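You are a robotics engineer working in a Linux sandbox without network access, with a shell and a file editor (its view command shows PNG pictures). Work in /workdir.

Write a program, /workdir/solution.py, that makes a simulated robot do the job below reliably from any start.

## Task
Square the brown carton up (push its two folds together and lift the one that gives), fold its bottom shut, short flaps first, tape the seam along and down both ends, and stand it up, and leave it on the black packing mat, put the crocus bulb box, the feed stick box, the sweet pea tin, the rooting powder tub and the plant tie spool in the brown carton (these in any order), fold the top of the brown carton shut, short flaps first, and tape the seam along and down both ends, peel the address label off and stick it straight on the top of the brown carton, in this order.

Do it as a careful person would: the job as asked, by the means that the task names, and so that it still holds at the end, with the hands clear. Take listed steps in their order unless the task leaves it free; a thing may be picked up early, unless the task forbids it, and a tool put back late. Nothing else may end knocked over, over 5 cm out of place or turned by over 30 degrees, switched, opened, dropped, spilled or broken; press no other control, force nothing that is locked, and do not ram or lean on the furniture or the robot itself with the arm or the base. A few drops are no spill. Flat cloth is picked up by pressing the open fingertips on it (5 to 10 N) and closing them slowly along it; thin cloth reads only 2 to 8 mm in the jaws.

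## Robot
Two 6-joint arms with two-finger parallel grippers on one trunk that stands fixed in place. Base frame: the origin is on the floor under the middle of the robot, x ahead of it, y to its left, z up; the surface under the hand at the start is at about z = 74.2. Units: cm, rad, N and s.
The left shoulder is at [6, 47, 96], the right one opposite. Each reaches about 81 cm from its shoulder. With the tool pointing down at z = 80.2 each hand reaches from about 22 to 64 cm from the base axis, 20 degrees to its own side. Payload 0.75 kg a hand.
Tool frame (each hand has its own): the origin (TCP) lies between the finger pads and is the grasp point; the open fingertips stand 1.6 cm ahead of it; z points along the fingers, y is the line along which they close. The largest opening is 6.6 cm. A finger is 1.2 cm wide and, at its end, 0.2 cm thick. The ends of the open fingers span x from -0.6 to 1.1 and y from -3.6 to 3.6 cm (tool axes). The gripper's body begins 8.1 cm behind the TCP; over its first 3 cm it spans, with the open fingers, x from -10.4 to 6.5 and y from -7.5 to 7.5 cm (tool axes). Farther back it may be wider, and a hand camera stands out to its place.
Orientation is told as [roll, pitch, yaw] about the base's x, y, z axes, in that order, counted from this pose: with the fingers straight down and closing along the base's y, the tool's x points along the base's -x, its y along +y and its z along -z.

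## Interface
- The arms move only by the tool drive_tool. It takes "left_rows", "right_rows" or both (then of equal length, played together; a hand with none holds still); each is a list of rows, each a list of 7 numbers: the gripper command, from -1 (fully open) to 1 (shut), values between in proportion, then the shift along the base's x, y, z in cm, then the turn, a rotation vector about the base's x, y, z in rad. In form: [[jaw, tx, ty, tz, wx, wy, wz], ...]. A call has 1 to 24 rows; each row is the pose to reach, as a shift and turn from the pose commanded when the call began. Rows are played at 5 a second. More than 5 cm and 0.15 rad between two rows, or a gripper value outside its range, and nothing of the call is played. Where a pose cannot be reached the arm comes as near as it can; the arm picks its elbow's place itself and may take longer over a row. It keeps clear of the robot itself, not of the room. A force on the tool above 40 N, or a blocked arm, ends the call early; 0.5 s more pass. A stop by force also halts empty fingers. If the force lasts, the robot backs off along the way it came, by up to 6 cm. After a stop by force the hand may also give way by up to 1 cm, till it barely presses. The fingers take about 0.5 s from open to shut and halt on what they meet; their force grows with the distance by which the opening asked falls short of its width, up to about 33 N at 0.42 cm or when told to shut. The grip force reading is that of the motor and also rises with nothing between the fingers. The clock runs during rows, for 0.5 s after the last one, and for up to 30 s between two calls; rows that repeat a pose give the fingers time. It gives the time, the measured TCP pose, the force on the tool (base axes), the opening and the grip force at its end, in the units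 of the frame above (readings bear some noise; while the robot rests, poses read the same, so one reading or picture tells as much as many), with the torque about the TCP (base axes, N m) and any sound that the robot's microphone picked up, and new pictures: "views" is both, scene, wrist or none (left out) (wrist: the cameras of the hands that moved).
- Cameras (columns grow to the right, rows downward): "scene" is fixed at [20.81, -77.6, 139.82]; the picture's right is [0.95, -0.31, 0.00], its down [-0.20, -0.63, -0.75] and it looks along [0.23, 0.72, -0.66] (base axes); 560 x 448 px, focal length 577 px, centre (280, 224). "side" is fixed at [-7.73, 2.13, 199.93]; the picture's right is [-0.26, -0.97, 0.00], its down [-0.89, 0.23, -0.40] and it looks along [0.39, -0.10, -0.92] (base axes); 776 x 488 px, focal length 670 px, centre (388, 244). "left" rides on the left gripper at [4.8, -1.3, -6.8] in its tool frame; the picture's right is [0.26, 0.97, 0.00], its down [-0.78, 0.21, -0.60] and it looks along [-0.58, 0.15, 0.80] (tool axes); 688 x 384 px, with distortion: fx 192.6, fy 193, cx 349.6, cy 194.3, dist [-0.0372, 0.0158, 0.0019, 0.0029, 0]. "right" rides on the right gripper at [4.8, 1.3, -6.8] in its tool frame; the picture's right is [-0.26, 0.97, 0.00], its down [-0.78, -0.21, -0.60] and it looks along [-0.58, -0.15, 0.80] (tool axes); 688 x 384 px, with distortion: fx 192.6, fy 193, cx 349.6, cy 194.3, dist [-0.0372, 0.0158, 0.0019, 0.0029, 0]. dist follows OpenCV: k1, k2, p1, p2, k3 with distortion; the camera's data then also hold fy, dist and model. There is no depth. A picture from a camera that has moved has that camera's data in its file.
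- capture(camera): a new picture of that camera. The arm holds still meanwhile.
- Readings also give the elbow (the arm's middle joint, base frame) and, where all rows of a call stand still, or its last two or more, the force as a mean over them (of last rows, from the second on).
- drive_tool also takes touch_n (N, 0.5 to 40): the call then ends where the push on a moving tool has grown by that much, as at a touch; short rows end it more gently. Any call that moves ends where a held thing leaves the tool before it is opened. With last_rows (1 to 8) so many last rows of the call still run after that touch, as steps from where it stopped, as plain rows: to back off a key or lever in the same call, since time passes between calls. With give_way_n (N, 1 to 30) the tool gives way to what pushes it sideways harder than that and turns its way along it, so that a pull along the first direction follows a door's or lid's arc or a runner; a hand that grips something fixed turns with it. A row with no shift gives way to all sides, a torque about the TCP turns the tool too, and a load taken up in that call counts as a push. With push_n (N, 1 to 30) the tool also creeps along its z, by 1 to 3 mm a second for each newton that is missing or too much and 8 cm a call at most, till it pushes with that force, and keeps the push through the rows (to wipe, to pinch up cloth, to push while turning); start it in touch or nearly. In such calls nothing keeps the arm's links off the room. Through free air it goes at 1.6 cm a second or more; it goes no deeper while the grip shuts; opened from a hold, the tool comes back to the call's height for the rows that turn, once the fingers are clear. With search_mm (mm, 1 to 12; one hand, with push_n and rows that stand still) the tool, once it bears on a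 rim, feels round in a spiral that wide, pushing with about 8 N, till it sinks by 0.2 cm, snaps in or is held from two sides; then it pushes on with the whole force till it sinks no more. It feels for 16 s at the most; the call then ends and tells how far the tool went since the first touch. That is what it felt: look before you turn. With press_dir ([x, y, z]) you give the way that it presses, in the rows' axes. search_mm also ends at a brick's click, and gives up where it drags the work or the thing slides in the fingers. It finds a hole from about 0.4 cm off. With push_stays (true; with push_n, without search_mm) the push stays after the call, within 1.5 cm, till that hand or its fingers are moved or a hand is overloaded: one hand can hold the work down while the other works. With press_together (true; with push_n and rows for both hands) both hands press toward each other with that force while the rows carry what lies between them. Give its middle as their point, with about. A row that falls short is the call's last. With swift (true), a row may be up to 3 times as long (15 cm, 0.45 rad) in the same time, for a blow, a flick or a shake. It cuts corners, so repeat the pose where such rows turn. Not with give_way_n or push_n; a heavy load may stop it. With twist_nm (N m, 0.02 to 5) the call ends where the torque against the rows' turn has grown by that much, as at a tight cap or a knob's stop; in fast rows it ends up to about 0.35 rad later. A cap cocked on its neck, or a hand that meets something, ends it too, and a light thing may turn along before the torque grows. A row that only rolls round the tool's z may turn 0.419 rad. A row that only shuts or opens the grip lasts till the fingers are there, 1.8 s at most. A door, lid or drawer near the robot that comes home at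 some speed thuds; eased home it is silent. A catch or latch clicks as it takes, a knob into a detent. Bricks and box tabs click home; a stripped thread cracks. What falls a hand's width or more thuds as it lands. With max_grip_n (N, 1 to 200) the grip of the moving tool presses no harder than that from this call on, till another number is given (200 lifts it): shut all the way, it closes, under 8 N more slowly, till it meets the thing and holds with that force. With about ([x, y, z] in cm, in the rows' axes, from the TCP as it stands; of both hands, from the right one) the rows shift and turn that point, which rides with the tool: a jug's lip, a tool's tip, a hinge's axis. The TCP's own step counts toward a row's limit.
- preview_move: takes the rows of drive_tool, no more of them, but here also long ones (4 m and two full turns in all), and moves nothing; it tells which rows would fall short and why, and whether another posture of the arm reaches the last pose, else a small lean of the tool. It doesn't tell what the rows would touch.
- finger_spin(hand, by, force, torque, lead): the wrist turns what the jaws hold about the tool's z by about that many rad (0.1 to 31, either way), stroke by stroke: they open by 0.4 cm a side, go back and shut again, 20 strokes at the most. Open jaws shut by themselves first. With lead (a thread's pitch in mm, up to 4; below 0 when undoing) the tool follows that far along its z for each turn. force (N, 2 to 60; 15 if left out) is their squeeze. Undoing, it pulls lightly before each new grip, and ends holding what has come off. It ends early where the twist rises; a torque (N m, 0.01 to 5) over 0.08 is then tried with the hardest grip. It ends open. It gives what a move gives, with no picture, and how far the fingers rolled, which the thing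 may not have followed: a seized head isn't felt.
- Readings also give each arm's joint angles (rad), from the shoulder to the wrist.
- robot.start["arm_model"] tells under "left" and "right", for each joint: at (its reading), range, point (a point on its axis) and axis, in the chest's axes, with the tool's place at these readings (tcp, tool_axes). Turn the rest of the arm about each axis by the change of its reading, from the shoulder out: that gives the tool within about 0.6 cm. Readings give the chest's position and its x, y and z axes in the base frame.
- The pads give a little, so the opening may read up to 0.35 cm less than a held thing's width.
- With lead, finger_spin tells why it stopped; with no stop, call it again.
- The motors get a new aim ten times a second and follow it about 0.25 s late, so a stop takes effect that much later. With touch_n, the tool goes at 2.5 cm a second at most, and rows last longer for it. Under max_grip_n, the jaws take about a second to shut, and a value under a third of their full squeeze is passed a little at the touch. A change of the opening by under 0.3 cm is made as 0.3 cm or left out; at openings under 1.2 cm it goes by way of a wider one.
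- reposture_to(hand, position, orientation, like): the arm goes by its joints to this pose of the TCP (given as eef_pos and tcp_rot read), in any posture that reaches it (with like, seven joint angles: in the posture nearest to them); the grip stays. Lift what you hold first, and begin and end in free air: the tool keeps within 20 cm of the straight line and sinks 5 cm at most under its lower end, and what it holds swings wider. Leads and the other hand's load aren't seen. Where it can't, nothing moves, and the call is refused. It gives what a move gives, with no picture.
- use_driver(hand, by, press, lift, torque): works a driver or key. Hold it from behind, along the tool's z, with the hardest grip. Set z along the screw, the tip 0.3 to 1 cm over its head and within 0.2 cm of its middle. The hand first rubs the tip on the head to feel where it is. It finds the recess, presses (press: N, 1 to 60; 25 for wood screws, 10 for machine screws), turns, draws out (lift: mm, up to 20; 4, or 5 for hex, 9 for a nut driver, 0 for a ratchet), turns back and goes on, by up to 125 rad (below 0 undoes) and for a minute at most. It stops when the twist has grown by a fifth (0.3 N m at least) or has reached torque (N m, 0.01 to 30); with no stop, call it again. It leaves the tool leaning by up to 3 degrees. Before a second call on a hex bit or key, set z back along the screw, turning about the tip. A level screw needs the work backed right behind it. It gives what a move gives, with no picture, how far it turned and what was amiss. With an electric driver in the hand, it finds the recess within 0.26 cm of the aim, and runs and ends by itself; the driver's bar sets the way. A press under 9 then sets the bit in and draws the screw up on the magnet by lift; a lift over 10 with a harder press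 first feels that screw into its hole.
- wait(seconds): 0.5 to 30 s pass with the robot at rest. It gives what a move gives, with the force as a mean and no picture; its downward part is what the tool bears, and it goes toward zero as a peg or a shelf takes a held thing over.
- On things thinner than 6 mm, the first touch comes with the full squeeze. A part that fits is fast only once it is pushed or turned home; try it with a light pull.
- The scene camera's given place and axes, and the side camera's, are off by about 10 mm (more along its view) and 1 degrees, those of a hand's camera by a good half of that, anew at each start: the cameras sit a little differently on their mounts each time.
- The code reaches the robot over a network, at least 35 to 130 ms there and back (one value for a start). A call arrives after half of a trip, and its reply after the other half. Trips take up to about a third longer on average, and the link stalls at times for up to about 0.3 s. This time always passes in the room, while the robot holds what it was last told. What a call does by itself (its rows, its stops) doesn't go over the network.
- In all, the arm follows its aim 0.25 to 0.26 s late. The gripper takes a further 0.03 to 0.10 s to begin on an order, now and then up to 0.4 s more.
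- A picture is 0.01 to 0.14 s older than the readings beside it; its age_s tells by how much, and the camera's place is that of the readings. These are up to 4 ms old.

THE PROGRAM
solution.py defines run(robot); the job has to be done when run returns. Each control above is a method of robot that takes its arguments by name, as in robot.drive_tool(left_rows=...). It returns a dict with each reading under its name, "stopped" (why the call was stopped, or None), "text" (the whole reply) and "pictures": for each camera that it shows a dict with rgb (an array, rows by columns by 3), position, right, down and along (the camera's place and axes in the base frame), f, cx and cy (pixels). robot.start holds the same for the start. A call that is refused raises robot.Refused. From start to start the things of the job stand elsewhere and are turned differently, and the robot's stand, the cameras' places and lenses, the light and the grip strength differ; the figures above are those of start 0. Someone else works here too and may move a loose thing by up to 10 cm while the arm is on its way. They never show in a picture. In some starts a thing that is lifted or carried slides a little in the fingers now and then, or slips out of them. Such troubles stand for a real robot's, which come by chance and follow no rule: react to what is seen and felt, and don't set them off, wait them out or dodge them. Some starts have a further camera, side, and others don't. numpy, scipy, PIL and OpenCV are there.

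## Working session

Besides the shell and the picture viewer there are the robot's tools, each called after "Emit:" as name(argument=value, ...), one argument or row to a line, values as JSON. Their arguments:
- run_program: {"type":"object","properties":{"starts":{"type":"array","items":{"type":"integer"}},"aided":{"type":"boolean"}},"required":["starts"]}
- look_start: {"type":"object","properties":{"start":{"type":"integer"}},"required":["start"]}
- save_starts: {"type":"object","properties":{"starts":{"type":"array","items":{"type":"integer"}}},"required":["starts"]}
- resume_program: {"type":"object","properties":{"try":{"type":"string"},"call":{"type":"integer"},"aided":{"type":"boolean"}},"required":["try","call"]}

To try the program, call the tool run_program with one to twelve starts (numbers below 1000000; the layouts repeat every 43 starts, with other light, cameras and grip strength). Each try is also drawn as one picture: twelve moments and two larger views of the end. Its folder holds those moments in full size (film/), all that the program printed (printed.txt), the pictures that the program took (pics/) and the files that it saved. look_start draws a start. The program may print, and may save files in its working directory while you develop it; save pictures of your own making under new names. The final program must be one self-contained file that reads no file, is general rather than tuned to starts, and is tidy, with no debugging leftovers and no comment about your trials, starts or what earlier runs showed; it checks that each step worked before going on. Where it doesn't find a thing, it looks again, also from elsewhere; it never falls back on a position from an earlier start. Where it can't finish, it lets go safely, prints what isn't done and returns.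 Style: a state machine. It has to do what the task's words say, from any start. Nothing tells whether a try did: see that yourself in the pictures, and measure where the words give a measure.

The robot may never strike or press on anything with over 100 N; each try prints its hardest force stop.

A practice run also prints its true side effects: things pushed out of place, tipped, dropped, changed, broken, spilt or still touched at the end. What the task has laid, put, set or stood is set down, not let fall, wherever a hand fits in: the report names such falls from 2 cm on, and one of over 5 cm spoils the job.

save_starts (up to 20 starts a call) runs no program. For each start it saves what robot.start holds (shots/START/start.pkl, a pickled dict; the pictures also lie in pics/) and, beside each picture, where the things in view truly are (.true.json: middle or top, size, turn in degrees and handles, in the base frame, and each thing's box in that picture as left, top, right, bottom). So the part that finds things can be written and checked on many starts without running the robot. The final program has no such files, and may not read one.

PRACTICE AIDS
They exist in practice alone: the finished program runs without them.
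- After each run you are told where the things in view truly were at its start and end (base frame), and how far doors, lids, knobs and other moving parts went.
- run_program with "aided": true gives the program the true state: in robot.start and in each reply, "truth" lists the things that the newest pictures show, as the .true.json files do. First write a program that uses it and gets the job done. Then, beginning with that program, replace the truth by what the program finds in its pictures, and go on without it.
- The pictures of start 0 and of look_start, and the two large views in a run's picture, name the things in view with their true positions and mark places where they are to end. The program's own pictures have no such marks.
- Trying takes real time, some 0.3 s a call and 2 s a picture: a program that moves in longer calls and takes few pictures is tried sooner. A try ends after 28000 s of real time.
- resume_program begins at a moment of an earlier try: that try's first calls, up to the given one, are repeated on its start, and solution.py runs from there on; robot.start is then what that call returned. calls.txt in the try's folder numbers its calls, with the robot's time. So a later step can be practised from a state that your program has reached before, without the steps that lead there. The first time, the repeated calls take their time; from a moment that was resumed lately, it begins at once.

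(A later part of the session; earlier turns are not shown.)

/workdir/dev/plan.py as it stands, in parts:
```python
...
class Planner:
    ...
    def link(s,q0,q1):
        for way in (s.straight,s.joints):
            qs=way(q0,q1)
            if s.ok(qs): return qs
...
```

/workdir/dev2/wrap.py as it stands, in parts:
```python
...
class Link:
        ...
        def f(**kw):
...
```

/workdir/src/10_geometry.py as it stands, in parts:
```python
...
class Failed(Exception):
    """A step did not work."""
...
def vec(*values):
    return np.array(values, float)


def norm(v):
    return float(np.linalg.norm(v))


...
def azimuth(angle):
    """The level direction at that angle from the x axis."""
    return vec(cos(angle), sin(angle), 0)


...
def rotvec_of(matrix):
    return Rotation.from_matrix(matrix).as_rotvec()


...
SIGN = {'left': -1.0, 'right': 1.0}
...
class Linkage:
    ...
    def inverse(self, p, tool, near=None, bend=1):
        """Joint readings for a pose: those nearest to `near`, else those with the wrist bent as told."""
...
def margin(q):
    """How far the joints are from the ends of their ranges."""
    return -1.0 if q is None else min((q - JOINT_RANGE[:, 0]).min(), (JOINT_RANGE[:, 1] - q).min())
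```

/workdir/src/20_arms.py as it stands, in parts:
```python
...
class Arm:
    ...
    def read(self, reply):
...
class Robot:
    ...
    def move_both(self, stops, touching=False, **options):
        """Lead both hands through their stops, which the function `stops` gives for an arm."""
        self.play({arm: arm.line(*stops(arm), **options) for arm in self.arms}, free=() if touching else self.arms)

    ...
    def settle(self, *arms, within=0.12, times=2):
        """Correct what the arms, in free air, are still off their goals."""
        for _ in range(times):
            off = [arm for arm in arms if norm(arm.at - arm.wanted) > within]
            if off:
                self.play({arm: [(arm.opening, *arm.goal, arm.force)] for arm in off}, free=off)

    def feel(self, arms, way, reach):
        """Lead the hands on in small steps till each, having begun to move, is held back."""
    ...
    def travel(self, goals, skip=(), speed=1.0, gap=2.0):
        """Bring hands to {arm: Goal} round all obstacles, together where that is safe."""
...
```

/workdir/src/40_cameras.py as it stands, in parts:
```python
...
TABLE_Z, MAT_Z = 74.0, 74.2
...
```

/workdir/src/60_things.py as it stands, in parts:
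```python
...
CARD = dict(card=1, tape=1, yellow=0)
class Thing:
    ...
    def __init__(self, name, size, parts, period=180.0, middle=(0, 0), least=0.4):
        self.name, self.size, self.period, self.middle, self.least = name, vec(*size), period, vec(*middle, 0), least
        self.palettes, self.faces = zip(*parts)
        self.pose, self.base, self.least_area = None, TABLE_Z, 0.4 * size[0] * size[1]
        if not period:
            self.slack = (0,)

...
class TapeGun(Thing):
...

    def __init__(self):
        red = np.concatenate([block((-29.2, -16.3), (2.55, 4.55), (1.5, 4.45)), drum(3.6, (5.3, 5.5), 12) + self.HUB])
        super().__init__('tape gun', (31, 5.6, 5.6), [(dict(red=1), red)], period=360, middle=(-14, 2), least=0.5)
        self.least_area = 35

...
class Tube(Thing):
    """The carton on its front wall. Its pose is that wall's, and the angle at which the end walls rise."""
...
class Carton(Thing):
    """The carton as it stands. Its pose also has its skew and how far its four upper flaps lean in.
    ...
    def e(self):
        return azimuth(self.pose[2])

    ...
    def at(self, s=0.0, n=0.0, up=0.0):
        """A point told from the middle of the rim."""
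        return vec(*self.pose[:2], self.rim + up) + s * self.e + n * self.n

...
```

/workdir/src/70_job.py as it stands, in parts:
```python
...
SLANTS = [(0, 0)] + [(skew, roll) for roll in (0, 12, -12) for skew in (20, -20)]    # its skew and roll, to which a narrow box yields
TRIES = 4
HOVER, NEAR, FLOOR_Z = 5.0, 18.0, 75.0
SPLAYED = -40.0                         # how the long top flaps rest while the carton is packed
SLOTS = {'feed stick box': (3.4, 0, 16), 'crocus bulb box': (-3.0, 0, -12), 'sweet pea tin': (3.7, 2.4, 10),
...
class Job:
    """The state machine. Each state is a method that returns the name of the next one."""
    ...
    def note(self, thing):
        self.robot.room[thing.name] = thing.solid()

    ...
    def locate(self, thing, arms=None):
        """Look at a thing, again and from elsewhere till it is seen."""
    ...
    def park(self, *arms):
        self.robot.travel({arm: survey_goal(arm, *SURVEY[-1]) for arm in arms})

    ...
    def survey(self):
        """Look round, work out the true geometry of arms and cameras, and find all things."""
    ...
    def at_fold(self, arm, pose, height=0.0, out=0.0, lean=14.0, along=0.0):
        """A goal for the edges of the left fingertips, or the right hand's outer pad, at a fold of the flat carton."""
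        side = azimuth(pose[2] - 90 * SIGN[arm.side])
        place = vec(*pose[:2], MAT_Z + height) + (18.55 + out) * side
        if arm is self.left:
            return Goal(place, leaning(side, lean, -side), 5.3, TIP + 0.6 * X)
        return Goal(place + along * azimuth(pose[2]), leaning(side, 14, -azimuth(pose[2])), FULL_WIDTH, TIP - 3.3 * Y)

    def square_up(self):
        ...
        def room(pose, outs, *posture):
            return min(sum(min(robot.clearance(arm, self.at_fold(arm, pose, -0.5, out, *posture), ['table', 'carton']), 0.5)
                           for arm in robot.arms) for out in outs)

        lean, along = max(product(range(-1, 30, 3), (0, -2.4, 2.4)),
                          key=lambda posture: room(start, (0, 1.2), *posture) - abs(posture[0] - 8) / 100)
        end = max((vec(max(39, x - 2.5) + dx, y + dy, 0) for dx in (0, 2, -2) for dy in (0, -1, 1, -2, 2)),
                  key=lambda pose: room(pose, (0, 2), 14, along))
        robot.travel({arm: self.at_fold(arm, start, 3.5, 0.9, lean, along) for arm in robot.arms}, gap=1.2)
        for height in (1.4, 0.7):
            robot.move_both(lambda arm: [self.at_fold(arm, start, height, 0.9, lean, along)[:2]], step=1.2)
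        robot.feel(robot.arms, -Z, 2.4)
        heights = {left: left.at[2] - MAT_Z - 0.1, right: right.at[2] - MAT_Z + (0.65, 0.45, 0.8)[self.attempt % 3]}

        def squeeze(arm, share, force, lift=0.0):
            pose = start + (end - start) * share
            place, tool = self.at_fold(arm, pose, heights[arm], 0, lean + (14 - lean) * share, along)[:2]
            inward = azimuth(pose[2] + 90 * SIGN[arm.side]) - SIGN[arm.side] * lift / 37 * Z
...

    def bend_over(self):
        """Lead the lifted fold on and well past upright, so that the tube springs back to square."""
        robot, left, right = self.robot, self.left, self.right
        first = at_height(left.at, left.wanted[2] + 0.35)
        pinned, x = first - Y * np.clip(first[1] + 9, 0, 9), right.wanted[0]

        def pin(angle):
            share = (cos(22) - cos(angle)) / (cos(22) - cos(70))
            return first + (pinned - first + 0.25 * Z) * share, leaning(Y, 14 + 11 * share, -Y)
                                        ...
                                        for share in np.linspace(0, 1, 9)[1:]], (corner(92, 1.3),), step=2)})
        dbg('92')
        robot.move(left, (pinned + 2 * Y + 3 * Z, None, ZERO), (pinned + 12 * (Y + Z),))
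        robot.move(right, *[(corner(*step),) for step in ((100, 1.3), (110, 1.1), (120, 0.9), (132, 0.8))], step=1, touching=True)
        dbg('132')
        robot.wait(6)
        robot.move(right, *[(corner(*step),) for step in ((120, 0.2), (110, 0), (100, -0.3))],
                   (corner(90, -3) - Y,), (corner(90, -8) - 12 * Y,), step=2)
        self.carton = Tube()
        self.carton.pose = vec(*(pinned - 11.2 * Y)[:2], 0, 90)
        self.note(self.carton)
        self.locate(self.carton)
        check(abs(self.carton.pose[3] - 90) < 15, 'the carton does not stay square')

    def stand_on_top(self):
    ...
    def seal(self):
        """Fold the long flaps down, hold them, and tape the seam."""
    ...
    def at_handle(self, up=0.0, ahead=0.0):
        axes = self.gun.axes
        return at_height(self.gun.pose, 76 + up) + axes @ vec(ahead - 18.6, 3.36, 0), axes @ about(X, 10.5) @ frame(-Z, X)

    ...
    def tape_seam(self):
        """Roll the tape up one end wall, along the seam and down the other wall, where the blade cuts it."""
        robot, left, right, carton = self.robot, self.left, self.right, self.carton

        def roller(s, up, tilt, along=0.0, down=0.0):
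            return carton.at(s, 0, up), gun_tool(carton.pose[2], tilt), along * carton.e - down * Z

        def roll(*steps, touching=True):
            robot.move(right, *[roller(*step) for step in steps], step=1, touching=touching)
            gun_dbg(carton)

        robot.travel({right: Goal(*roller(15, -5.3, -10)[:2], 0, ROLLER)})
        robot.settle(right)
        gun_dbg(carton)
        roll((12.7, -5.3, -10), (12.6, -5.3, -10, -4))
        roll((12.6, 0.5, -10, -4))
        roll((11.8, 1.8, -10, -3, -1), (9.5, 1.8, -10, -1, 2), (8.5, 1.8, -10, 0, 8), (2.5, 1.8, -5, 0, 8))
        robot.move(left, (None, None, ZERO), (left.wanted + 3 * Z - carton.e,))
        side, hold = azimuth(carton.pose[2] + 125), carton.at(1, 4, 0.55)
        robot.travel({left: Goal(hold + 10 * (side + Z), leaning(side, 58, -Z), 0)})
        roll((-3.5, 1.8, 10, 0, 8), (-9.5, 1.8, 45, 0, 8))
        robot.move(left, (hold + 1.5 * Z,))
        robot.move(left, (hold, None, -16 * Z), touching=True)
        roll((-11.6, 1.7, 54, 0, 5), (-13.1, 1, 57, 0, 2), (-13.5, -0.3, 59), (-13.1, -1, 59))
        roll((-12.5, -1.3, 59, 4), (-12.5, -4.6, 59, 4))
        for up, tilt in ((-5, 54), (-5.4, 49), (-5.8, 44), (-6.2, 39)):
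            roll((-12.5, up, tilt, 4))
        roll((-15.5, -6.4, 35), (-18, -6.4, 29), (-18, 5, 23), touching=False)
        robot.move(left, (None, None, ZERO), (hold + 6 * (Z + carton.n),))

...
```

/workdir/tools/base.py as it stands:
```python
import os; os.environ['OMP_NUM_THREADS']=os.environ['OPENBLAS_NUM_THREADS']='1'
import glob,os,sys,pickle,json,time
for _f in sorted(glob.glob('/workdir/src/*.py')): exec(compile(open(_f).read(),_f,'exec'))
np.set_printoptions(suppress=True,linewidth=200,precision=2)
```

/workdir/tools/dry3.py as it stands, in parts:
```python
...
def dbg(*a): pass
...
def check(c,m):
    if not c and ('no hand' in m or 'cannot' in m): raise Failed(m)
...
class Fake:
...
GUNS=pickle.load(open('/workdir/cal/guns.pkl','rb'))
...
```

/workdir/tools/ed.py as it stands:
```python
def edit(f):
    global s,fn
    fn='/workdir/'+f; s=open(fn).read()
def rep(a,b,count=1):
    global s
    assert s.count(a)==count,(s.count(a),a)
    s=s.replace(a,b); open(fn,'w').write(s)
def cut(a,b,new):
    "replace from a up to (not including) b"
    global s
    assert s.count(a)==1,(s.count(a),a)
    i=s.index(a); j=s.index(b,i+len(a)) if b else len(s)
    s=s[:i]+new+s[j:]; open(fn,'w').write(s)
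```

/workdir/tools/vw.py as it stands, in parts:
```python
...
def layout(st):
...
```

```bash
cd /workdir && for s in 37 6; do echo "--- $s"; grep -m1 -B13 -A2 '^seal:' runs/104_start$s/log.txt | cut -c1-200; done; echo; grep -B7 -m1 '^seal:' runs/104_start13/log.txt | head -3 >/dev/null; grep -A1 '^==.*seal' runs/104_start22/log.txt >/dev/null;  sed -n '/== .*fold_short_flaps/,/see tape/p' runs/104_start22/log.txt | head -14 | cut -c1-200
```

```text
--- 37
#171 down l[-0.4 -0.1 -0.3] F[ 3 -5 11] w0.0 r[-0.5 -0.1 -0.3] F[-2  3 12] w6.6 _[41.7 -7.1 86.8] y139 t90 bbf90 bw91 fbf90 lbf95 lw88 rbf93 rw88
#175 held l[0.1 0.2 0.6] F[ 0  2 19] w6.6 r[-0.  -0.  -0.1] F[ 3  4 -1] w6.6 _[42.3 -7.5 86.8] y141 t90 bbf90 bw87 fbf90 lbf95 rbf93 rtf0 rw92
#179 see carton [ 38.3 -13.7 -41.2  -0.2  90.   90.   90.   90. ] q1.7 moved 2.5 carton off [-0.8 -0.3  2.2]_[42.3 -7.5 86.8] y141 t90 bbf90 bw87 fbf90 ftf1 lbf95 rbf93 rw92
#183 see tape gun [ 58.7 -49.6   2.4] q1.7 moved 0.1 None
#188 gun l[0.  0.1 0.6] F[ 0  1 20] w6.6 r[ 0.1 -0.2 -0.1] F[-1 -3 12] w2.1 _[42.3 -7.5 86.8] y141 t90 bbf90 bw87 fbf90 lbf95 rbf93 rw92
#191 up l[0.  0.1 0.6] F[ 0  1 20] w6.6 r[-0.2 -0.  -0.9] F[  0   0 -10] w2.1 _[42.3 -7.5 86.8] y141 t90 bbf90 bw87 fbf90 lbf95 rbf93 rw92
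#195 [15.   0.1 -5.3] true [15.4  0.1 -5.9 -8.8] F [0 0 0] w2.08 carton off [-0.8 -0.3  2.2]
#197 [11.6 -0.2 -6. ] true [ 12.2   0.   -6.6 -10.1] F [ 9  5 -8] w2.08 carton off [-0.8 -0.3  2.2]
#199 [11.5  0.1  0.1] true [ 12.1   0.3  -0.6 -10.1] F [ 3  1 -9] w2.08 carton off [-0.8 -0.3  2.2]
#201 [ 6.1 -1.3 -0.4] true [11.3 -1.  -1.5 13.9] F [14  6 -5] w2.48 carton off [-1.7 -0.8 -0.8]
#206 [-8.5 -0.3  0.5] true [-5.9  3.   0.9 49.6] F [ 8 -3 -2] w2.08 carton off [-18.    3.4  39.2]
  #207 heard snap
  #209 STOP stopped in row 10 (right hand): the arm was blocked; the commanded pose is now the measured one
seal: an arm was stopped (stopped in row 10 (right hand): the arm was blocked; the commanded pose is now the measured one)
  #212 STOP stopped in row 1 (left hand): the arm was blocked; the commanded pose is now the measured one
#226 see carton [ 30.6   0.3 -17.6  -5.8  90.   90.  120.   68.2] q1.5 moved 16.0 carton off [-0.7 -1.1  8.6]_[30.8  7.1 86.8] y171 t90 bbf87 bw87 fbf90 ftf1 lbf94 ltf0 lw92
--- 6
#514 right down l[-0.7 -0.7  0.1] F[1 1 2] w0.0 r[-0.7 -0.2 -0.3] F[-1  3 11] w6.6 _[ 31.5 -21.3  79.4] y138 t90 btf-20 bw87 fbf90 ftf90 ltf95 lw92 rtf90
#515 down l[-1.4 -0.3 -0.7] F[ 0 -3 10] w0.0 r[-0.7 -0.2 -0.3] F[-1  3 12] w6.6 _[ 31.5 -21.3  79.4] y138 t90 btf90 bw87 ftf90 ltf95 rbf89 rtf91 rw92
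#519 held l[0.  0.  0.2] F[-1  4 15] w6.6 r[-0.1 -0.2 -0. ] F[ 4  4 -1] w6.6 _[ 32.  -21.9  79.4] y138 t90 btf89 bw87 ftf90 ltf95 rbf89 rtf91 rw92
#523 see carton [ 37.6 -16.5 -41.9   2.1  90.   90.   90.   90. ] q1.9 moved 1.2 carton off [-0.5 -0.1 -0.1]_[ 32.  -21.9  79.4] y138 t90 bbf90 btf89 bw87 fbf90 ftf90 ltf95 rtf91 rw92
#527 see tape gun [ 57.5 -55.7   2.4] q1.7 moved 0.7 None
#532 gun l[-0.1 -0.1  0.2] F[ 0  3 16] w6.6 r[ 0.1 -0.5 -0. ] F[-5 -4 18] w2.1 _[ 32.  -21.9  79.4] y138 t90 bbf90 btf89 bw87 fbf90 ftf90 rtf91 rw92
#535 up l[-0.1 -0.1  0.2] F[ 0  2 15] w6.6 r[-0.1  0.2 -0.8] F[ 1  1 -9] w2.1 _[ 32.  -21.9  79.4] y138 t90 bbf90 btf89 bw87 fbf90 ftf90 rtf91 rw92
#538 [15.   0.  -5.3] true [15.5  0.1 -6.1 -8.7] F [-3 -5  0] w2.07 carton off [-0.5 -0.1 -0.1]
#540 [11.8 -0.2 -5.9] true [ 12.3   0.1  -6.7 -10. ] F [  7   4 -10] w2.07 carton off [-0.5 -0.1 -0.1]
#542 [11.7 -0.1  0.1] true [12.4  0.1 -0.8 -9.6] F [  3   0 -10] w2.07 carton off [-0.5 -0.1 -0.1]
#544 [ 5.8 -0.4  1.6] true [11.8 -0.7  0.4 16.5] F [11  4  3] w2.58 carton off [-0.5 -0.1 -0.1]
#549 [-7.7 -0.1  0.8] true [-4.2  3.5  1.1 52.2] F [11  2  0] w1.95 carton off [-15.6   4.8  39.9]
  #552 STOP stopped in row 7 (right hand): the arm was blocked; the commanded pose is now the measured one
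seal: an arm was stopped (stopped in row 7 (right hand): the arm was blocked; the commanded pose is now the measured one)
  #555 heard snap
#569 see carton [29.6 -2.8 -7.   0.1 90.  90.  45.1 56.3] q1.7 moved 15.9 carton off [-0.2 -0.2  2. ]_[ 28.7 -10.6  79.5] y175 t90 btf42 bw87 ftf49 ltf95 lw92

== #90 t157 r226 fold_short_flaps
#94 see carton [ 41.1 -13.7 -45.2   0.9   0.    7.1   8.1  -0.9] q1.5 moved 0.5 carton off [ 0.1 -0.5  0.2]_[46.2 -8.7 86.8] y135 t90 bbf0 bw91 fbf0 lbf0 lw88 rbf0 rw88
  #99 STOP stopped in row 1 (right hand): the held thing left the tool; the commanded pose is now the measured one
#99 pinched l[ 0.  -0.2  0.2] F[-2  1  0] w6.6 r[0. 0. 0.] F[1 0 0] w1.7 _[45.8 -9.4 86.8] y134 t90 bbf-1 bw91 fbf0 ftf0 lbf159 ltf0 lw88
#106 see carton [ 41.5 -15.1 -44.9   0.6 100.8   6.5   3.8  -2. ] q1.5 moved 1.5 carton off [-0.  -0.7 -1.1]_[ 46.5 -10.2  86.8] y134 t90 bbf-1 bw91 fbf0 lbf95 lw88 rbf0 rw88
#111 pinched l[0.2 0.3 0.2] F[-3  2  0] w6.6 r[-0.4 -0.3 -0.2] F[5 7 2] w1.8 _[ 46.3 -10.1  86.8] y137 t90 bbf-1 btf1 bw92 fbf0 rbf153 rtf0 rw87
#118 see carton [ 40.7 -14.7 -42.5   1.1  90.   93.9   2.6  -2.7] q1.5 moved 0.8 carton off [ 0.2 -0.5 -0.5]_[45.7 -9.6 86.8] y137 t90 bbf-1 bw92 fbf0 lbf95 lw87 rbf95 rw87
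== #118 t210 r289 seal
#121 right down l[-0.7 -0.8  0.1] F[-2  3  0] w0.0 r[-0.5  0.1 -0.3] F[ 0  3 14] w6.6 _[ 44.8 -11.1  86.8] y138 t90 bbf90 bw92 fbf1 lbf95 lw87 rbf91 rw87
#122 down l[-0.6 -0.1 -0.5] F[-1  1 12] w0.0 r[-0.5 -0.  -0.3] F[-3  2 15] w6.5 _[ 44.7 -11.1  86.8] y138 t90 bbf90 bw92 fbf90 lbf95 lw87 rbf91 rw87
#126 held l[0.1 0.3 0.4] F[-1  2 18] w6.6 r[ 0.  -0.1  0.2] F[4 3 0] w6.6 _[ 45.1 -11.2  86.8] y139 t90 bbf90 bw87 fbf89 lbf95 rbf92 rtf0 rw92
#130 see carton [ 40.9 -17.1 -42.4  -2.6  90.   90.   90.   90. ] q1.7 moved 1.8 carton off [-0.7 -0.5  1.4]_[ 45.1 -11.2  86.8] y139 t90 bbf90 bw87 fbf89 lbf95 rbf92 rtf0 rw92
#134 see tape gun [ 63.4 -58.8  -5. ] q1.6 moved 0.2 None
```

```bash
cd /workdir && cat dry; cat tools/dry3.py; cat tmp/x.py; cat tools/vw.py; nproc
```

```text
#!/bin/bash
cd /workdir; export OMP_NUM_THREADS=1 OPENBLAS_NUM_THREADS=1
python3 tools/dry3.py $(seq 0 19) "$@" > tmp/d1.txt 2>&1 &
python3 tools/dry3.py $(seq 20 24) $(seq 26 39) "$@" > tmp/d2.txt 2>&1; wait
cat tmp/d1.txt tmp/d2.txt | sed 's/ t[0-9]* n[0-9]* p[0-9]*$//' | awk 'NF>1'
# dry run of the job on layouts with perfect arms and no pictures: reach and clearance
import sys
exec(open('/workdir/tools/vw.py').read())
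args=[a for a in sys.argv[1:] if '=' not in a]; OPT=dict(a.split('=') for a in sys.argv[1:] if '=' in a)
for _f in OPT.get('x','').split(): exec(open('/workdir/'+_f).read())
STIFFNESS=STIFFNESS*1e6
for k in SIGN: FRICTION[k]=FRICTION[k]*0; SAG[k]=SAG[k]*0
SOFTNESS=SOFTNESS*0
def dbg(*a): pass
gun_dbg=good_dbg=dbg
def check(c,m):
    if not c and ('no hand' in m or 'cannot' in m): raise Failed(m)
_pick=Job.pick_up
def pick(s,arm,thing,grip): s.robot.link.handling=thing.name; out.append('%s:%s%s'%(arm.side[0],thing.name.split()[-2][:4],list(grip[1:]))) if 'moves' in OPT else 0; _pick(s,arm,thing,grip)
Job.pick_up=pick
class Fake:
    class Refused(Exception): pass
    def __init__(s,st):
        s.start=pickle.load(open('/workdir/shots/%d/start.pkl'%st,'rb')); s.r={k:v for k,v in s.start.items() if k not in('pictures','arm_model')}; s.r['stopped']=None; s.t=0; s.n=0; s.L={h:Linkage(h) for h in SIGN}
        s.q={h:np.delete(s.start[h+'_joint angles'],2) for h in SIGN}; s.pose={h:(vec(*s.start[h+'_eef_pos']),Rotation.from_euler('xyz',s.start[h+'_tcp_rot']).as_matrix()@DOWN) for h in SIGN}; s.low={}; s.pics=0
    def put(s,h,p,R): s.pose[h]=(p,R); s.r[h+'_eef_pos']=p; s.r[h+'_tcp_rot']=Rotation.from_matrix(R@DOWN).as_euler('xyz'); s.r[h+'_joint angles']=np.insert(s.q[h],2,0)
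    def drive_tool(s,**kw):
        P=dict(s.pose); n=max(len(kw.get(h+'_rows') or []) for h in SIGN)
        for k in range(n):
            B={}
            for h in SIGN:
                rows=kw.get(h+'_rows'); arm=getattr(s.job,h)
                if rows:
                    r=np.array(rows[k]); p,R=P[h][0]+r[1:4],rotation(r[4:])@P[h][1]; q=s.L[h].inverse(p,R,s.q[h]); s.mark(h[0]+':jump',2-10*np.abs(q-s.q[h]).max()+4); s.q[h]=q; s.put(h,p,R); s.r[h+'_gripper_width']=3.3*(1-r[0])
                    s.mark(h[0]+':joint',margin(q)*30); s.mark(h[0]+':elbow',(q[2]-0.45)*10); s.mark(h[0]+':wrist',(abs(q[4])-0.1)*10)
                B[h]=arm_balls(s.L[h],s.q[h],np.vstack([hand_balls(s.r[h+'_gripper_width']),arm.carried]))
                if rows:
                    for name,so in s.job.robot.room.items():
                        if name==getattr(s,'handling',0) and state in('pack','make_room'): continue
                        b=B[h][8:] if name in('carton','table') or (name=='tape gun' and s.q[h][4]<0) else B[h]
                        if name=='table' and len(arm.carried): b=np.delete(B[h],np.r_[:8,25:25+len(arm.carried)],0)
                        s.mark(h[0]+':'+name.split()[0],(so.distance(b[:,:3])-b[:,3]).min()+(9 if name=='carton' else 0))
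            s.mark('arms',ball_gap(B['left'],B['right']))
        s.t+=0.2*n+0.6; s.n+=1
        return dict(s.r)
    def mark(s,k,v): s.low[k]=min(s.low.get(k,99),v)
    def reposture_to(s,hand,position,orientation,like):
        s.q[hand]=np.delete(like,2); s.put(hand,np.array(position),Rotation.from_euler('xyz',orientation).as_matrix()@DOWN); s.t+=4; return dict(s.r)
    def wait(s,seconds): s.t+=seconds; return dict(s.r)
def look(s,*names): s.robot.link.pics+=len(names); return []
Eyes.look=look; Eyes.calibrate=lambda s,v:dict(left=999,right=999)
def track(s,views,guess=None,*a,**k):
    if s.pose is None: s.pose=LAY[s.name].copy()
    s.take(s.pose.copy()); return True
Thing.track=Thing.find=track
Robot.feel=lambda s,arms,way,reach:s.play({a:a.line((a.wanted+0.6*way,)) for a in arms})
exec(open('/workdir/tools/drystub.py').read())
GUNS=pickle.load(open('/workdir/cal/guns.pkl','rb'))
for st in [int(a) for a in args] or [s for s in range(40) if s!=25]:
    LAY=layout(st); LAY['tape gun']=GUNS[st]; link=Fake(st); job=link.job=Job(link); job.eyes.mounts.pop('side'); state='survey'; out=[]; t0=time.time()
    try:
        while state not in('done',OPT.get('stop')):
            link.low={}; assert link.n<3000; new=globals()[state](job) if state.startswith('x_') else getattr(job,state)()
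            low=['%s %.1f'%kv for kv in link.low.items() if kv[1]<float(OPT.get('gap',0.5))]
            if low and state!='survey': out.append('%s[%s]'%(state,', '.join(low)))
            if new=='square_up' and 'goods' in OPT: job.carton=Carton(UPRIGHT_RIM,(*job.spot[:2],-45,0,0,0,SPLAYED,SPLAYED)); job.note(job.carton); job.park(job.left,job.right); new='pack'
            state=OPT['first'] if state=='survey' and 'first' in OPT else new
    except Failed as e:
        import traceback; out.append('FAIL %s %s %s'%(state,e,[f.lineno for f in traceback.extract_tb(e.__traceback__) if 'job' in f.filename or '/7' in f.filename]))
    if out or args: print(st,*out,'t%.0f n%d p%d'%(link.t,link.n,link.pics) if args else '',flush=True)
def x_a(job):
    job.carton=Carton(UPRIGHT_RIM,(*job.spot[:2],-45,0,90,90,90,90)); job.note(job.carton); job.park(job.left,job.right)
    for g in job.goods: del job.robot.room[g.name]
    return 'slide_over'
exec(open('/workdir/tools/base.py').read())
class FakeArm:
    def __init__(s,side): s.side=side; s.true=Linkage(side); s.q=s.goal_q=np.zeros(6)
    correct=Arm.correct
class FakeRobot:
    def __init__(s): s.arms=[FakeArm(x) for x in SIGN]
def mkview(d):
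    v=View.__new__(View); vars(v).update(d); return v
def load_survey(run,side=False):
    vs,mounts,truth=pickle.load(open(run+'/views.pkl','rb')); e=Eyes.__new__(Eyes); e.robot=FakeRobot(); e.mounts=dict(mounts); e.gains={}
    if not side: e.mounts.pop('side')
    vs=[mkview(d) for d in vs if d['name'] in e.mounts]
    for v in vs: v.arms={a.side:(a.true,*v.arms[a.side]) for a in e.robot.arms}
    return e,vs
def truth_of(st):
    T={}
    for f in glob.glob('/workdir/shots/%d/pics/*.true.json'%(st%43)):
        for t in json.load(open(f))['things']: T[t['name']]=t
    return T
def poly(im,v,P,col=(0,0,255),sc=1):
    P=np.array(P,float); P=np.vstack([P,P[:1]])
    for a,b in zip(P[:-1],P[1:]):
        L=a+(b-a)*np.linspace(0,1,20)[:,None]; L=L[v.homogeneous(L)[:,2]>1]
        if len(L)>1:
            uv=(v.pixels(L)+0.5)*sc-0.5; uv=uv[np.abs(uv).max(1)<3000]
            if len(uv)>1: cv2.polylines(im,[(uv*16).astype(np.int32)],False,col,1,cv2.LINE_AA,4)
def sheet(ims,cols,out,scale=1.0):
    h=max(i.shape[0] for i in ims); w=max(i.shape[1] for i in ims)
    ims=[cv2.copyMakeBorder(i,0,h-i.shape[0],0,w-i.shape[1],0) for i in ims]
    while len(ims)%cols: ims.append(ims[0]*0)
    im=np.vstack([np.hstack(ims[i:i+cols]) for i in range(0,len(ims),cols)])
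    cv2.imwrite(out,cv2.resize(im,None,fx=scale,fy=scale,interpolation=cv2.INTER_AREA))
def shade(v):
    im=v.rgb[:,:,::-1].copy(); im[~v.open]=im[~v.open]*0.7+np.array([60,0,0]); return im
def calibrated(st):
    vs=pickle.load(open('/workdir/cal/v%d.pkl'%st,'rb'))
    for v in vs: v.colours=None; v.mask_robot()
    return vs
SHOW=dict(table=(60,120,60),twine=(0,255,0),dark=(40,40,40),pale=(255,255,255),card=(140,190,230),tape=(0,120,255),yellow=(0,255,255),red=(0,0,255),purple=(255,0,200),blue=(255,120,0))
def classes(v):
    evidence(v,{}); return sum(LIKELY[n][:,None]*np.array(c) for n,c in SHOW.items())[v.colours].astype(np.uint8)
def layout(st):
    T=truth_of(st); m=T['black packing mat']['top']; o=dict(mat=vec(m[0],m[1],0))
    if 'brown carton' in T: c=T['brown carton']; yaw=wrap(c['yaw']+90,180); p=vec(*c['centre'])-7.5*azimuth(yaw+90)
    else:
        c=T.get('brown carton left wall'); k=11
        if not c: c=T['brown carton back wall']; k=-7.5
        yaw=wrap(heading(c['axis']),180); p=vec(*c['centre'])-k*azimuth(yaw+90)
    o['carton']=vec(p[0],p[1],yaw)
    for g in goods():
        t=T.get(g.name)
        if t: o[g.name]=vec(*t['centre'][:2],wrap(t['yaw'],180) if g.period else 0)
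    l=T.get('address label')
    if l: o['label']=vec(*l['centre'][:2],wrap(l['yaw']+90,180))
    return o
2
```

```bash
cd /workdir && cat > tmp/e.py <<'E'
exec(open('/workdir/tools/ed.py').read())
edit('src/70_job.py')
cut('''        robot.travel({arm: self.at_fold(arm, start, 3.5, 0.9, lean, along) for arm in robot.arms}, gap=1.2)
''','''    def bend_over(self):''','''        heights = {}

        def squeeze(arm, share, force, lift=0.0, out=0.0):
            pose = start + (end - start) * share
            place, tool = self.at_fold(arm, pose, heights[arm], out, lean + (14 - lean) * share, along)[:2]
            inward = azimuth(pose[2] + 90 * SIGN[arm.side]) - SIGN[arm.side] * lift / 37 * Z
            return place + (vec(0, lift ** 2 / 74, lift) if arm is right else -0.04 * lift * Z), tool, force * inward

        def take_folds(share, above_mat):
            for height in (1.4, 0.7):
                heights.update({left: height, right: height})
                robot.move_both(lambda arm: [squeeze(arm, share, 0, out=0.9)], step=1.2)
            robot.feel(robot.arms, -Z, 2.4)
            heights.update({arm: arm.at[2] - MAT_Z + height for arm, height in zip(robot.arms, above_mat)})
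            robot.move_both(lambda arm: [(squeeze(arm, share, 0, out=0.9)[0] + 0.6 * Z,), squeeze(arm, share, 0, out=0.5)])
            robot.settle(*robot.arms, within=0.1)
            dbg('beside')
            robot.move_both(lambda arm: [squeeze(arm, share, 0), squeeze(arm, share, 4)], touching=True, step=0.4)
            dbg('touch %.2f' % norm(left.at - right.at))
            return norm(left.at - right.at)

        robot.travel({arm: self.at_fold(arm, start, 3.5, 0.9, lean, along) for arm in robot.arms}, gap=1.2)
        take_folds(0, (0.05, 0.55))
        heights[left] -= 0.3
        robot.move_both(lambda arm: [squeeze(arm, share, 4) for share in np.linspace(0, 1, 10)], touching=True)
        dbg('flat %.2f' % norm(left.at - right.at))
        check(norm(left.at - right.at) > 36.7, 'a finger slipped over a fold')
        self.carton.pose = end
        self.note(self.carton)
        for above_mat in FOLD_HEIGHTS:
            robot.move_both(lambda arm: [squeeze(arm, 1, 0), squeeze(arm, 1, 0, out=0.9)], touching=True, step=1)
            flat = take_folds(1, above_mat)
            for force in range(6, 23, 2) if flat > 36.7 else ():
                robot.move_both(lambda arm: [squeeze(arm, 1, force, 5.3)], touching=True, step=0.6)
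                given = flat - norm(left.at - right.at)
                if given > 0.4:
                    dbg('f%d %.2f' % (force, given))
                    check(given < 2, 'a finger slipped over a fold')
                    self.bend_over()
                    return 'stand_on_top'
            dbg('no')
            robot.move_both(lambda arm: [squeeze(arm, 1, 6)], touching=True, step=1)
        raise Failed('the fold did not give')

''')
rep('''        self.carton = Tube()
        self.carton.pose = vec(*(pinned - 11.2 * Y)[:2], 0, 90)
        self.note(self.carton)
        self.locate(self.carton)
        check(abs(self.carton.pose[3] - 90) < 15, 'the carton does not stay square')
''','''        tube = Tube(vec(*(pinned - 11.2 * Y)[:2], 0, 90))
        self.note(tube)
        self.locate(tube)
        check(abs(tube.pose[3] - 90) < 15, 'the carton does not stay square')
        self.carton = tube
''')
rep('''TRIES = 4
''','''TRIES = 4
FOLD_HEIGHTS = (0.2, 0.9), (0.3, 1.05), (0.1, 0.8), (0.35, 1.15)       # of the fingertips; the folds give only if pushed between the layers
''')
rep('''        roll((12.6, 0.5, -10, -4))
        roll((11.8, 1.8, -10, -3, -1), (9.5, 1.8, -10, -1, 2), (8.5, 1.8, -10, 0, 8), (2.5, 1.8, -5, 0, 8))
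''','''        roll((12.6, 1.2, -10, -4), (12.3, 2.7, -10, -2, -1))
        roll((10, 2.7, -10, -1, -1), (9.3, 1.9, -10, 0, 3), (8.5, 1.8, -10, 0, 8))
        roll((2.5, 1.8, -5, 0, 8))
''')
edit('src/60_things.py')
rep('''    def __init__(self):
        super().__init__('carton', (25, 30, 16), [(CARD, None)], least=0.55)
''','''    def __init__(self, pose):
        super().__init__('carton', (25, 30, 16), [(CARD, None)], least=0.55)
        self.pose = pose
''')
E
python3 tmp/e.py; cat tools/drystub.py; cat > tools/reachmap.py <<'E'
import sys
_a=sys.argv[1:]; sys.argv=['x','99999']
src=open('/workdir/tools/dry3.py').read(); exec(src[:src.index('for st in [int(a)')])
import copy,traceback
st,rim=int(_a[0]),float(_a[1])
LAY=layout(st); LAY['tape gun']=GUNS[st]; link=Fake(st); job=link.job=Job(link); job.eyes.mounts.pop('side'); state='survey'; job.survey(); job.park(job.left,job.right); link.start=None
for g in job.goods: del job.robot.room[g.name]
print('mat',job.mat.pose,'gun',job.gun.pose); base=job; state='seal'; why={}
for yaw in [float(a) for a in _a[2].split(',')]:
    print('yaw',yaw,'y from -22 to 0')
    for x in (35,37,39,41,43):
        row=''
        for y in range(-22,1,2):
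            job=copy.deepcopy(base); L=job.robot.link; L.low={}
            job.carton=Carton(rim,(x,y,yaw,0,90,90,*([0,0] if rim>90 else [SPLAYED]*2))); job.note(job.carton)
            try:
                job.seal(); low=[k for k,v in L.low.items() if v<0]; key=','.join(low)
            except Failed as e: key='%s %s'%(str(e)[:9],[f.lineno for f in traceback.extract_tb(e.__traceback__) if '/7' in f.filename][1:2])
            row+=' '+('.' if not key else why.setdefault(key,'abcdefghijklmnopqrstuvwxyzABCDEFGHIJKLMNOP'[len(why)]))
        print(x,row,flush=True)
print({v:k for k,v in why.items()})
E
export OMP_NUM_THREADS=1; time (python3 tools/reachmap.py 13 91.8 -49,-45,-41 > tmp/r1.txt 2>&1 & python3 tools/reachmap.py 13 84.6 -49,-45,-41 > tmp/r2.txt 2>&1; wait); cat tmp/r1.txt tmp/r2.txt
```

```text
mat [43.5 -2.   0. ] gun [ 66.24 -37.53   9.9 ]
yaw -49.0 y from -22 to 0
35  a a b . . . . . . . . .
37  a a a b . . . . . . . .
39  a a a a c . . . . . . .
41  a a a a a c . . . . . .
43  a a a a a a c b . . . .
yaw -45.0 y from -22 to 0
35  a . . . . . . . . . . .
37  a d . . . . . . . . . .
39  a a d b . . . . . . . .
41  a a a a b . . . . . . .
43  a a a a a c . . . . . .
yaw -41.0 y from -22 to 0
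35  . . . . . . . . . . . .
37  a . . . . . . . . . . .
39  a d . . . . . . . . . .
41  a a d . . . . . . . . .
43  a a a d b . . . . . . .
{'a': 'the left  [330]', 'b': 'l:elbow', 'c': 'the left  [680]', 'd': 'the left  [673]'}
mat [43.5 -2.   0. ] gun [ 66.24 -37.53   9.9 ]
yaw -49.0 y from -22 to 0
35  a a b b b b b b b b b b
37  c a d . . . . . . . . .
39  c c a d . . . . . . . e
41  c c c a d . . . . . e e
43  c c c c c d f . . e e e
yaw -45.0 y from -22 to 0
35  a b b b b b b b b b b b
37  a a . . . . . . . . . .
39  c a f . . . . . . . . .
41  c c a f . . . . . . . .
43  c c c a d . . . . . . .
yaw -41.0 y from -22 to 0
35  b b b b b b b b b b b b
37  a b b b b b b b b b b b
39  a a . . . . . . . . . .
41  c a g . . . . . . . . .
43  c c a f . . . . . . . .
{'a': 'the left  [673]', 'b': 'r:stand', 'c': 'the left  [330]', 'd': 'the left  [680]', 'e': 'l:wrist', 'f': 'l:elbow', 'g': 'the left  [674]'}
real	2m53.620s
user	5m30.904s
sys	0m0.323s
```

```bash
cd /workdir && cat > tools/st.py <<'E'
exec(open('/workdir/tools/vw.py').read())
import types,sys,zlib,base64
_m=types.ModuleType('solmod'); sys.modules['solmod']=_m; _m.__dict__.update(globals())
def load_state(run,k=-1):
    S=pickle.load(open('/workdir/runs/%s/states.pkl'%run,'rb')); n=sorted(S)[k] if isinstance(k,int) else [n for n in sorted(S) if S[n][0]==k][0]
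    return pickle.loads(zlib.decompress(base64.b64decode(S[n][2])))[2]
E
python3 - <<'E'
exec(open('/workdir/tools/st.py').read())
np.set_printoptions(precision=3,suppress=True,linewidth=200)
for s in (0,2,6,8,13,22,27,30,31,37):
    j=load_state('104_start%d'%s,1)
    for a in j.robot.arms: print(s,a.side[0],a.true.offset,(a.true.shoulder-a.told.shoulder).round(1),rotvec_of(a.true.axes))
j=load_state('104_start13',1); p,t=j.at_handle(17,4); print(j.gun.pose,j.right.true.inverse(p,t,bend=-1))
for up,ah in ((17,4),(15,2),(14,0),(12,0)):
    o=[]
    G=pickle.load(open('cal/guns.pkl','rb'))
    for s in G:
        j.gun.pose=G[s]; q=j.right.told.inverse(*j.at_handle(up,ah),bend=-1); o.append((margin(q),q[2],-q[4]))
    print(up,ah,np.min(o,0))
E
```

```text
0 l [ 0.014 -0.014 -0.006 -0.054  0.017  0.005] [ 0.1 -0.1 -0.1] [ 0.004  0.02  -0.001]
0 r [ 0.01  -0.001 -0.002 -0.013 -0.032 -0.027] [-0.3  0.1 -0. ] [-0.003  0.003  0.001]
2 l [-0.017  0.001 -0.003  0.053 -0.035  0.001] [-0.1  0.2  0.2] [0.001 0.005 0.001]
2 r [-0.01   0.006 -0.003  0.042 -0.039  0.002] [ 0.  -0.2  0.1] [ 0.003  0.001 -0.001]
6 l [-0.005  0.003 -0.004  0.018  0.005  0.039] [0.  0.2 0. ] [-0.005  0.004  0.   ]
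6 r [-0.002  0.001 -0.01   0.014  0.01  -0.039] [-0.  -0.1  0.2] [-0.003  0.007 -0.   ]
8 l [ 0.01   0.005 -0.006 -0.015 -0.027  0.047] [-0.  -0.   0.1] [ 0.     0.003 -0.001]
8 r [-0.005  0.004  0.001 -0.006  0.005  0.023] [0.  0.  0.2] [-0.002 -0.001 -0.   ]
13 l [-0.001 -0.007  0.005  0.025 -0.024 -0.009] [-0.2  0.1  0.2] [-0.001  0.008  0.   ]
13 r [-0.025  0.003 -0.003  0.053  0.045  0.065] [ 0.1 -0.1  0.2] [ 0.003  0.    -0.002]
22 l [-0.005  0.003  0.001 -0.001 -0.016 -0.038] [-0.1  0.1  0.2] [-0.001  0.001  0.   ]
22 r [-0.003 -0.005  0.     0.023 -0.026 -0.009] [-0.  -0.1 -0. ] [ 0.002  0.005 -0.   ]
27 l [ 0.005  0.007 -0.003 -0.014 -0.016 -0.06 ] [-0.  -0.   0.1] [ 0.002 -0.003 -0.   ]
27 r [ 0.002 -0.007 -0.001 -0.009 -0.015 -0.022] [-0.  -0.  -0.1] [0.    0.009 0.   ]
30 l [ 0.034  0.005 -0.005 -0.116  0.026  0.019] [ 0.1 -0.1 -0. ] [ 0.008 -0.001 -0.002]
30 r [-0.01   0.004  0.002  0.038 -0.017  0.005] [-0.3  0.1  0. ] [-0.001 -0.006 -0.001]
31 l [ 0.013  0.006  0.005 -0.049  0.009 -0.029] [ 0.1  0.  -0.1] [-0.    -0.006 -0.001]
31 r [-0.001 -0.012 -0.009  0.013  0.02  -0.   ] [ 0.   0.1 -0. ] [-0.003  0.017 -0.   ]
37 l [ 0.02   0.003 -0.001 -0.053 -0.03   0.004] [-0.  -0.1  0.3] [ 0.001  0.006 -0.001]
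37 r [-0.022  0.002 -0.003  0.048  0.01  -0.021] [-0.   0.1  0.1] [ 0.     0.001 -0.001]
[ 65.868 -37.361   9.771] [ 0.181  0.401  1.467 -3.007 -1.327 -0.136]
17 4 [0.061 1.205 1.136]
15 2 [0.061 1.356 1.051]
14 0 [0.06  1.474 0.998]
12 0 [0.062 1.503 0.933]
```

```bash
cd /workdir && grep -E 'see|^[a-z_]+:' runs/104_start0/log.txt | cut -c1-170 | head -12;  grep -E 'see|^[a-z_]+:' runs/104_start30/log.txt | cut -c1-170 | head -14; grep -E 'see plant|^[a-z_]+:' runs/104_start27/log.txt | cut -c1-170| head -4; ls runs/104_start0/fit* runs/104_start30/fit*; python3 - <<'E'
import cv2,glob,numpy as np
f=sorted(glob.glob('/workdir/runs/104_start0/fit*plant*'))[:1]+sorted(glob.glob('/workdir/runs/104_start30/fit*plant*'))[:2]+['/workdir/runs/104_start27/fit046_plant.png']
ims=[cv2.imread(x)[:,:380] for x in f]; cv2.imwrite('/workdir/tmp/a.png',np.hstack(ims)); print(f)
E
```

```text
#30 see crocus bulb box [ 30.7  15.4 -65.8] q2.1 moved 0.0 ([30.7, 15.2, 76.0], -66.0, 0)
#47 see plant tie spool [ 55.  -19.2   0. ] q0.8 moved 0.0 ([54.8, -19.5, 76.2], -24.0, 4)
#57 see plant tie spool [ 54.9 -19.2   0. ] q3.4 moved 0.0 ([54.8, -19.5, 76.2], -24.0, 4)
make_room: the plant tie spool is not where it was
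#64 see plant tie spool [ 54.9 -19.2   0. ] q0.9 moved 0.0 ([54.8, -19.5, 76.2], -24.0, 4)
#74 see plant tie spool [ 55.  -19.2   0. ] q3.4 moved 0.0 ([54.8, -19.5, 76.2], -24.0, 4)
make_room: the plant tie spool is not where it was
#81 see plant tie spool [ 55.  -19.1   0. ] q0.8 moved 0.1 ([54.8, -19.5, 76.2], -24.0, 4)
#91 see plant tie spool [ 54.9 -19.1   0. ] q3.4 moved 0.0 ([54.8, -19.5, 76.2], -24.0, 4)
make_room: the plant tie spool is not where it was
#98 see plant tie spool [ 54.9 -19.2   0. ] q1.0 moved 0.0 ([54.8, -19.5, 76.2], -24.0, 4)
#108 see plant tie spool [ 55.  -19.1   0. ] q3.4 moved 0.0 ([54.8, -19.5, 76.2], -24.0, 4)
#30 see crocus bulb box [33.3 22.8 68.7] q2.1 moved 0.2 ([33.6, 22.5, 76.0], 69.0, 0)
#44 see plant tie spool [60.6 -6.6  0. ] q2.2 moved 0.1 ([60.7, -6.9, 76.1], 139.0, 3)
#58 see plant tie spool [33.4  0.1 90. ] q0.5 moved 0.4 ([33.8, -0.4, 77.4], 169.0, 2)
make_room: the plant tie spool is not to be seen
#84 see plant tie spool [33.5 -0.2 90. ] q0.2 moved 0.3 ([33.8, -0.4, 77.4], 169.0, 2)
make_room: the plant tie spool is not to be seen
#110 see plant tie spool [33.5 -0.2 90. ] q0.2 moved 0.3 ([33.8, -0.4, 77.4], 169.0, 2)
make_room: the plant tie spool is not to be seen
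#136 see plant tie spool [33.5 -0.2 90. ] q0.2 moved 0.3 ([33.8, -0.4, 77.4], 169.0, 2)
make_room: the plant tie spool is not to be seen
#46 see plant tie spool [67.2 -4.6  0. ] q-0.1 moved 5.0 ([63.6, 4.8, 76.0], 124.0, 0)
#56 see plant tie spool [63.9  4.8  0. ] q3.3 moved 0.0 ([63.6, 4.8, 76.0], 124.0, 0)
make_room: the plant tie spool is not where it was
square_up: the fold did not give
runs/104_start0/fit030_crocus.png
runs/104_start0/fit047_plant.png
runs/104_start0/fit057_plant.png
runs/104_start0/fit064_plant.png
runs/104_start0/fit074_plant.png
runs/104_start0/fit081_plant.png
runs/104_start0/fit091_plant.png
runs/104_start0/fit098_plant.png
runs/104_start0/fit108_plant.png
runs/104_start30/fit030_crocus.png
runs/104_start30/fit044_plant.png
runs/104_start30/fit058_plant.png
runs/104_start30/fit084_plant.png
runs/104_start30/fit110_plant.png
runs/104_start30/fit136_plant.png
['/workdir/runs/104_start0/fit047_plant.png', '/workdir/runs/104_start30/fit044_plant.png', '/workdir/runs/104_start30/fit058_plant.png', '/workdir/runs/104_start27/fit046_plant.png']
```

View /workdir/tmp/a.png

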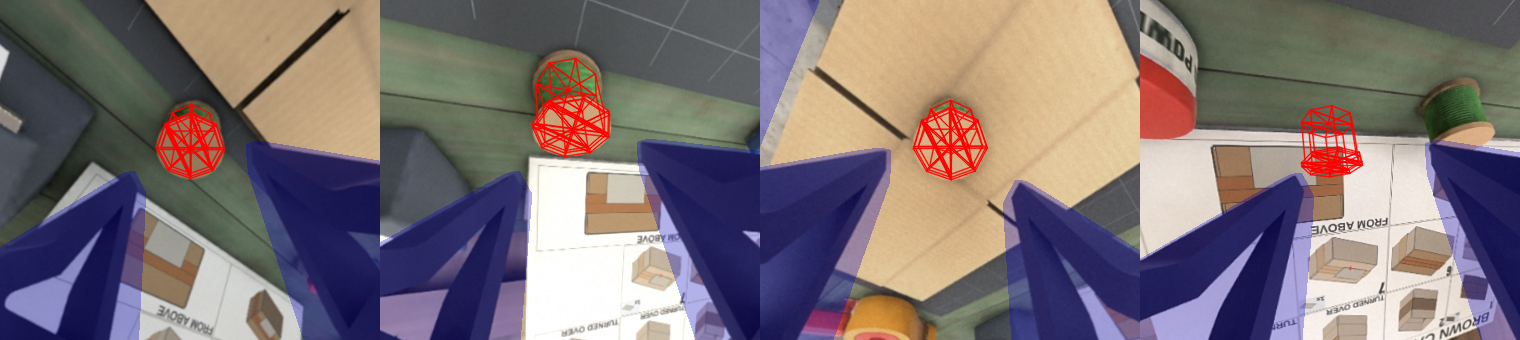

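```bash
cd /workdir && grep -B5 -A5 -E '^(pack|make_room):' runs/104_start31/log.txt | cut -c1-170; echo ---- 8; grep -B3 -A0 -E '^(pack|make_room):' runs/104_start8/log.txt | cut -c1-170 | head -30; grep -h -c lifted runs/10[0-4]*/log.txt | tr '\n' ' '; grep -l 'left the tool' runs/*/printed.txt runs/*/log.txt 2>/dev/null | wc -l
```

```text
== #233 t413 r443 pack
#236 see feed stick box [61.3  7.5 83. ] q2.4 moved 0.3 ([61.5, 7.4, 75.3], 82.0, 2)
#238 astride (200, -40, 0) l [-0.2 -0.3  0.2] w6.60 rel[0.4 0.2 0.3] z75.3 yaw82 tilt2 sn[ 4.  28.3]
#240 lifted l [-0.1  0.3 -0.9] w4.47 rel[ 0.1 -0.1  0.2] z79.1 yaw96 tilt1 sn[ 3.7 28.4]
  #241 STOP stopped in row 7 (left hand): the held thing left the tool; the commanded pose is now the measured one
pack: an arm was stopped (stopped in row 7 (left hand): the held thing left the tool; the commanded pose is now the measured one)
#247 see feed stick box [55.2  8.7 93.3] q0.7 moved 6.3 ([55.4, 9.1, 75.4], 100.0, 0)
#257 see feed stick box [ 55.1   9.4 -83.3] q1.3 moved 0.0 ([55.4, 9.1, 75.4], 100.0, 0)
pack: the feed stick box is not where it was
#264 see feed stick box [ 55.2   9.2 -80.5] q1.7 moved 0.2 ([55.4, 9.1, 75.4], 100.0, 0)
#268 astride (0, -10, 0) l [-0.2 -0.1  0.1] w6.55 rel[ 0.4 -0.   0.5] z75.4 yaw100 tilt0 sn[-1.6 25.4]
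#270 lifted l [-0.4  0.2 -0.6] w4.33 rel[ 0.2 -0.1  0.5] z79.7 yaw99 tilt1 sn[-2.  25.3]
#275 set l [ 0.1 -0.   0.2] w4.33 rel[0.4 0.  0.5] z75.6 yaw65 tilt0 sn[-21.4  12.4]
#278 left l [0.1 0.1 0.1] w6.60 rel[ 0.4 -0.1 -4.5] z75.4 yaw65 tilt0 sn[-21.4  12.4]
--
#352 left l [-0.   0.1  0.1] w6.60 rel[ 0.2 -0.2 -4.6] z75.3 yaw-115 tilt0 sn[-21.6  12. ]
== #352 t587 r531 pack
#356 see carton [ 39.2 -10.8 -42.3   1.3   4.8   4.8 -40.  -44.6] q1.5 moved 0.2 carton off [-0.2 -0.1  0.3]_[ 33.9 -16.4  79.4] y138 t90 btf-37 bw87 ftf-38 ltf0 lw92 rtf
#359 see sweet pea tin [38.8 14.6 63.1] q1.8 moved 7.5 ([38.9, 14.0, 75.3], -116.0, 0)
#369 see sweet pea tin [38.6 14.1 64.4] q1.5 moved 0.0 ([38.9, 14.0, 75.3], -116.0, 0)
pack: the sweet pea tin is not where it was
#376 see sweet pea tin [38.5 14.1 63.6] q1.8 moved 0.1 ([38.9, 14.0, 75.3], -116.0, 0)
#379 astride (180, 0, 0) l [-0. -0. -0.] w6.60 rel[ 0.4 -0.   0.5] z75.3 yaw-116 tilt0 sn[-16.9  18.1]
#381 lifted l [ 0.   0.2 -0.3] w4.90 rel[ 0.4 -0.   0.5] z80.0 yaw-116 tilt0 sn[-17.   18.2]
#385 set l [-0.  -0.   0.1] w4.90 rel[0.3 0.  0.6] z75.6 yaw-115 tilt0 sn[-21.5  12.6]
#388 left l [ 0.1 -0.1  0.1] w6.60 rel[ 0.2  0.1 -4.6] z75.3 yaw-115 tilt0 sn[-21.5  12.6]
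---- 8
== #348 t586 r592 pack
#351 see sweet pea tin [62.2  8.5 94.9] q1.7 moved 0.5 ([62.1, 8.4, 75.1], -88.0, 0)
#355 astride (200, -30, 12) l [ 0.3 -0.2  0.8] w6.54 rel[-0.4  0.1 -1.1] z75.1 yaw-88 tilt0 sn[ 3.5 28.8]
pack: the sweet pea tin is not in the hand
#362 see sweet pea tin [ 65.5   8.8 104.3] q2.2 moved 3.3 ([64.9, 9.2, 75.1], -75.0, 0)
#372 see sweet pea tin [ 65.7   8.8 -72.2] q1.4 moved 0.1 ([64.9, 9.2, 75.1], -75.0, 0)
pack: the sweet pea tin is not where it was
#379 see sweet pea tin [ 64.8   9.6 -70.5] q1.4 moved 1.2 ([64.9, 9.2, 75.1], -75.0, 0)
#383 astride (20, -40, 12) l [0.1 0.  0.6] w6.57 rel[ 0.1 -0.4 -0.8] z75.1 yaw-76 tilt0 sn[ 5.  31.3]
pack: the sweet pea tin is not in the hand
#390 see sweet pea tin [ 67.6   9.  -73. ] q2.2 moved 2.8 ([67.1, 9.4, 75.1], -73.0, 0)
#400 see sweet pea tin [ 67.9   8.8 -70.3] q1.8 moved 0.0 ([67.1, 9.4, 75.1], -73.0, 0)
pack: the sweet pea tin is not where it was
0 3 5 2 2 4 1 0 6 1 13 2 14 2 13 5 14
```

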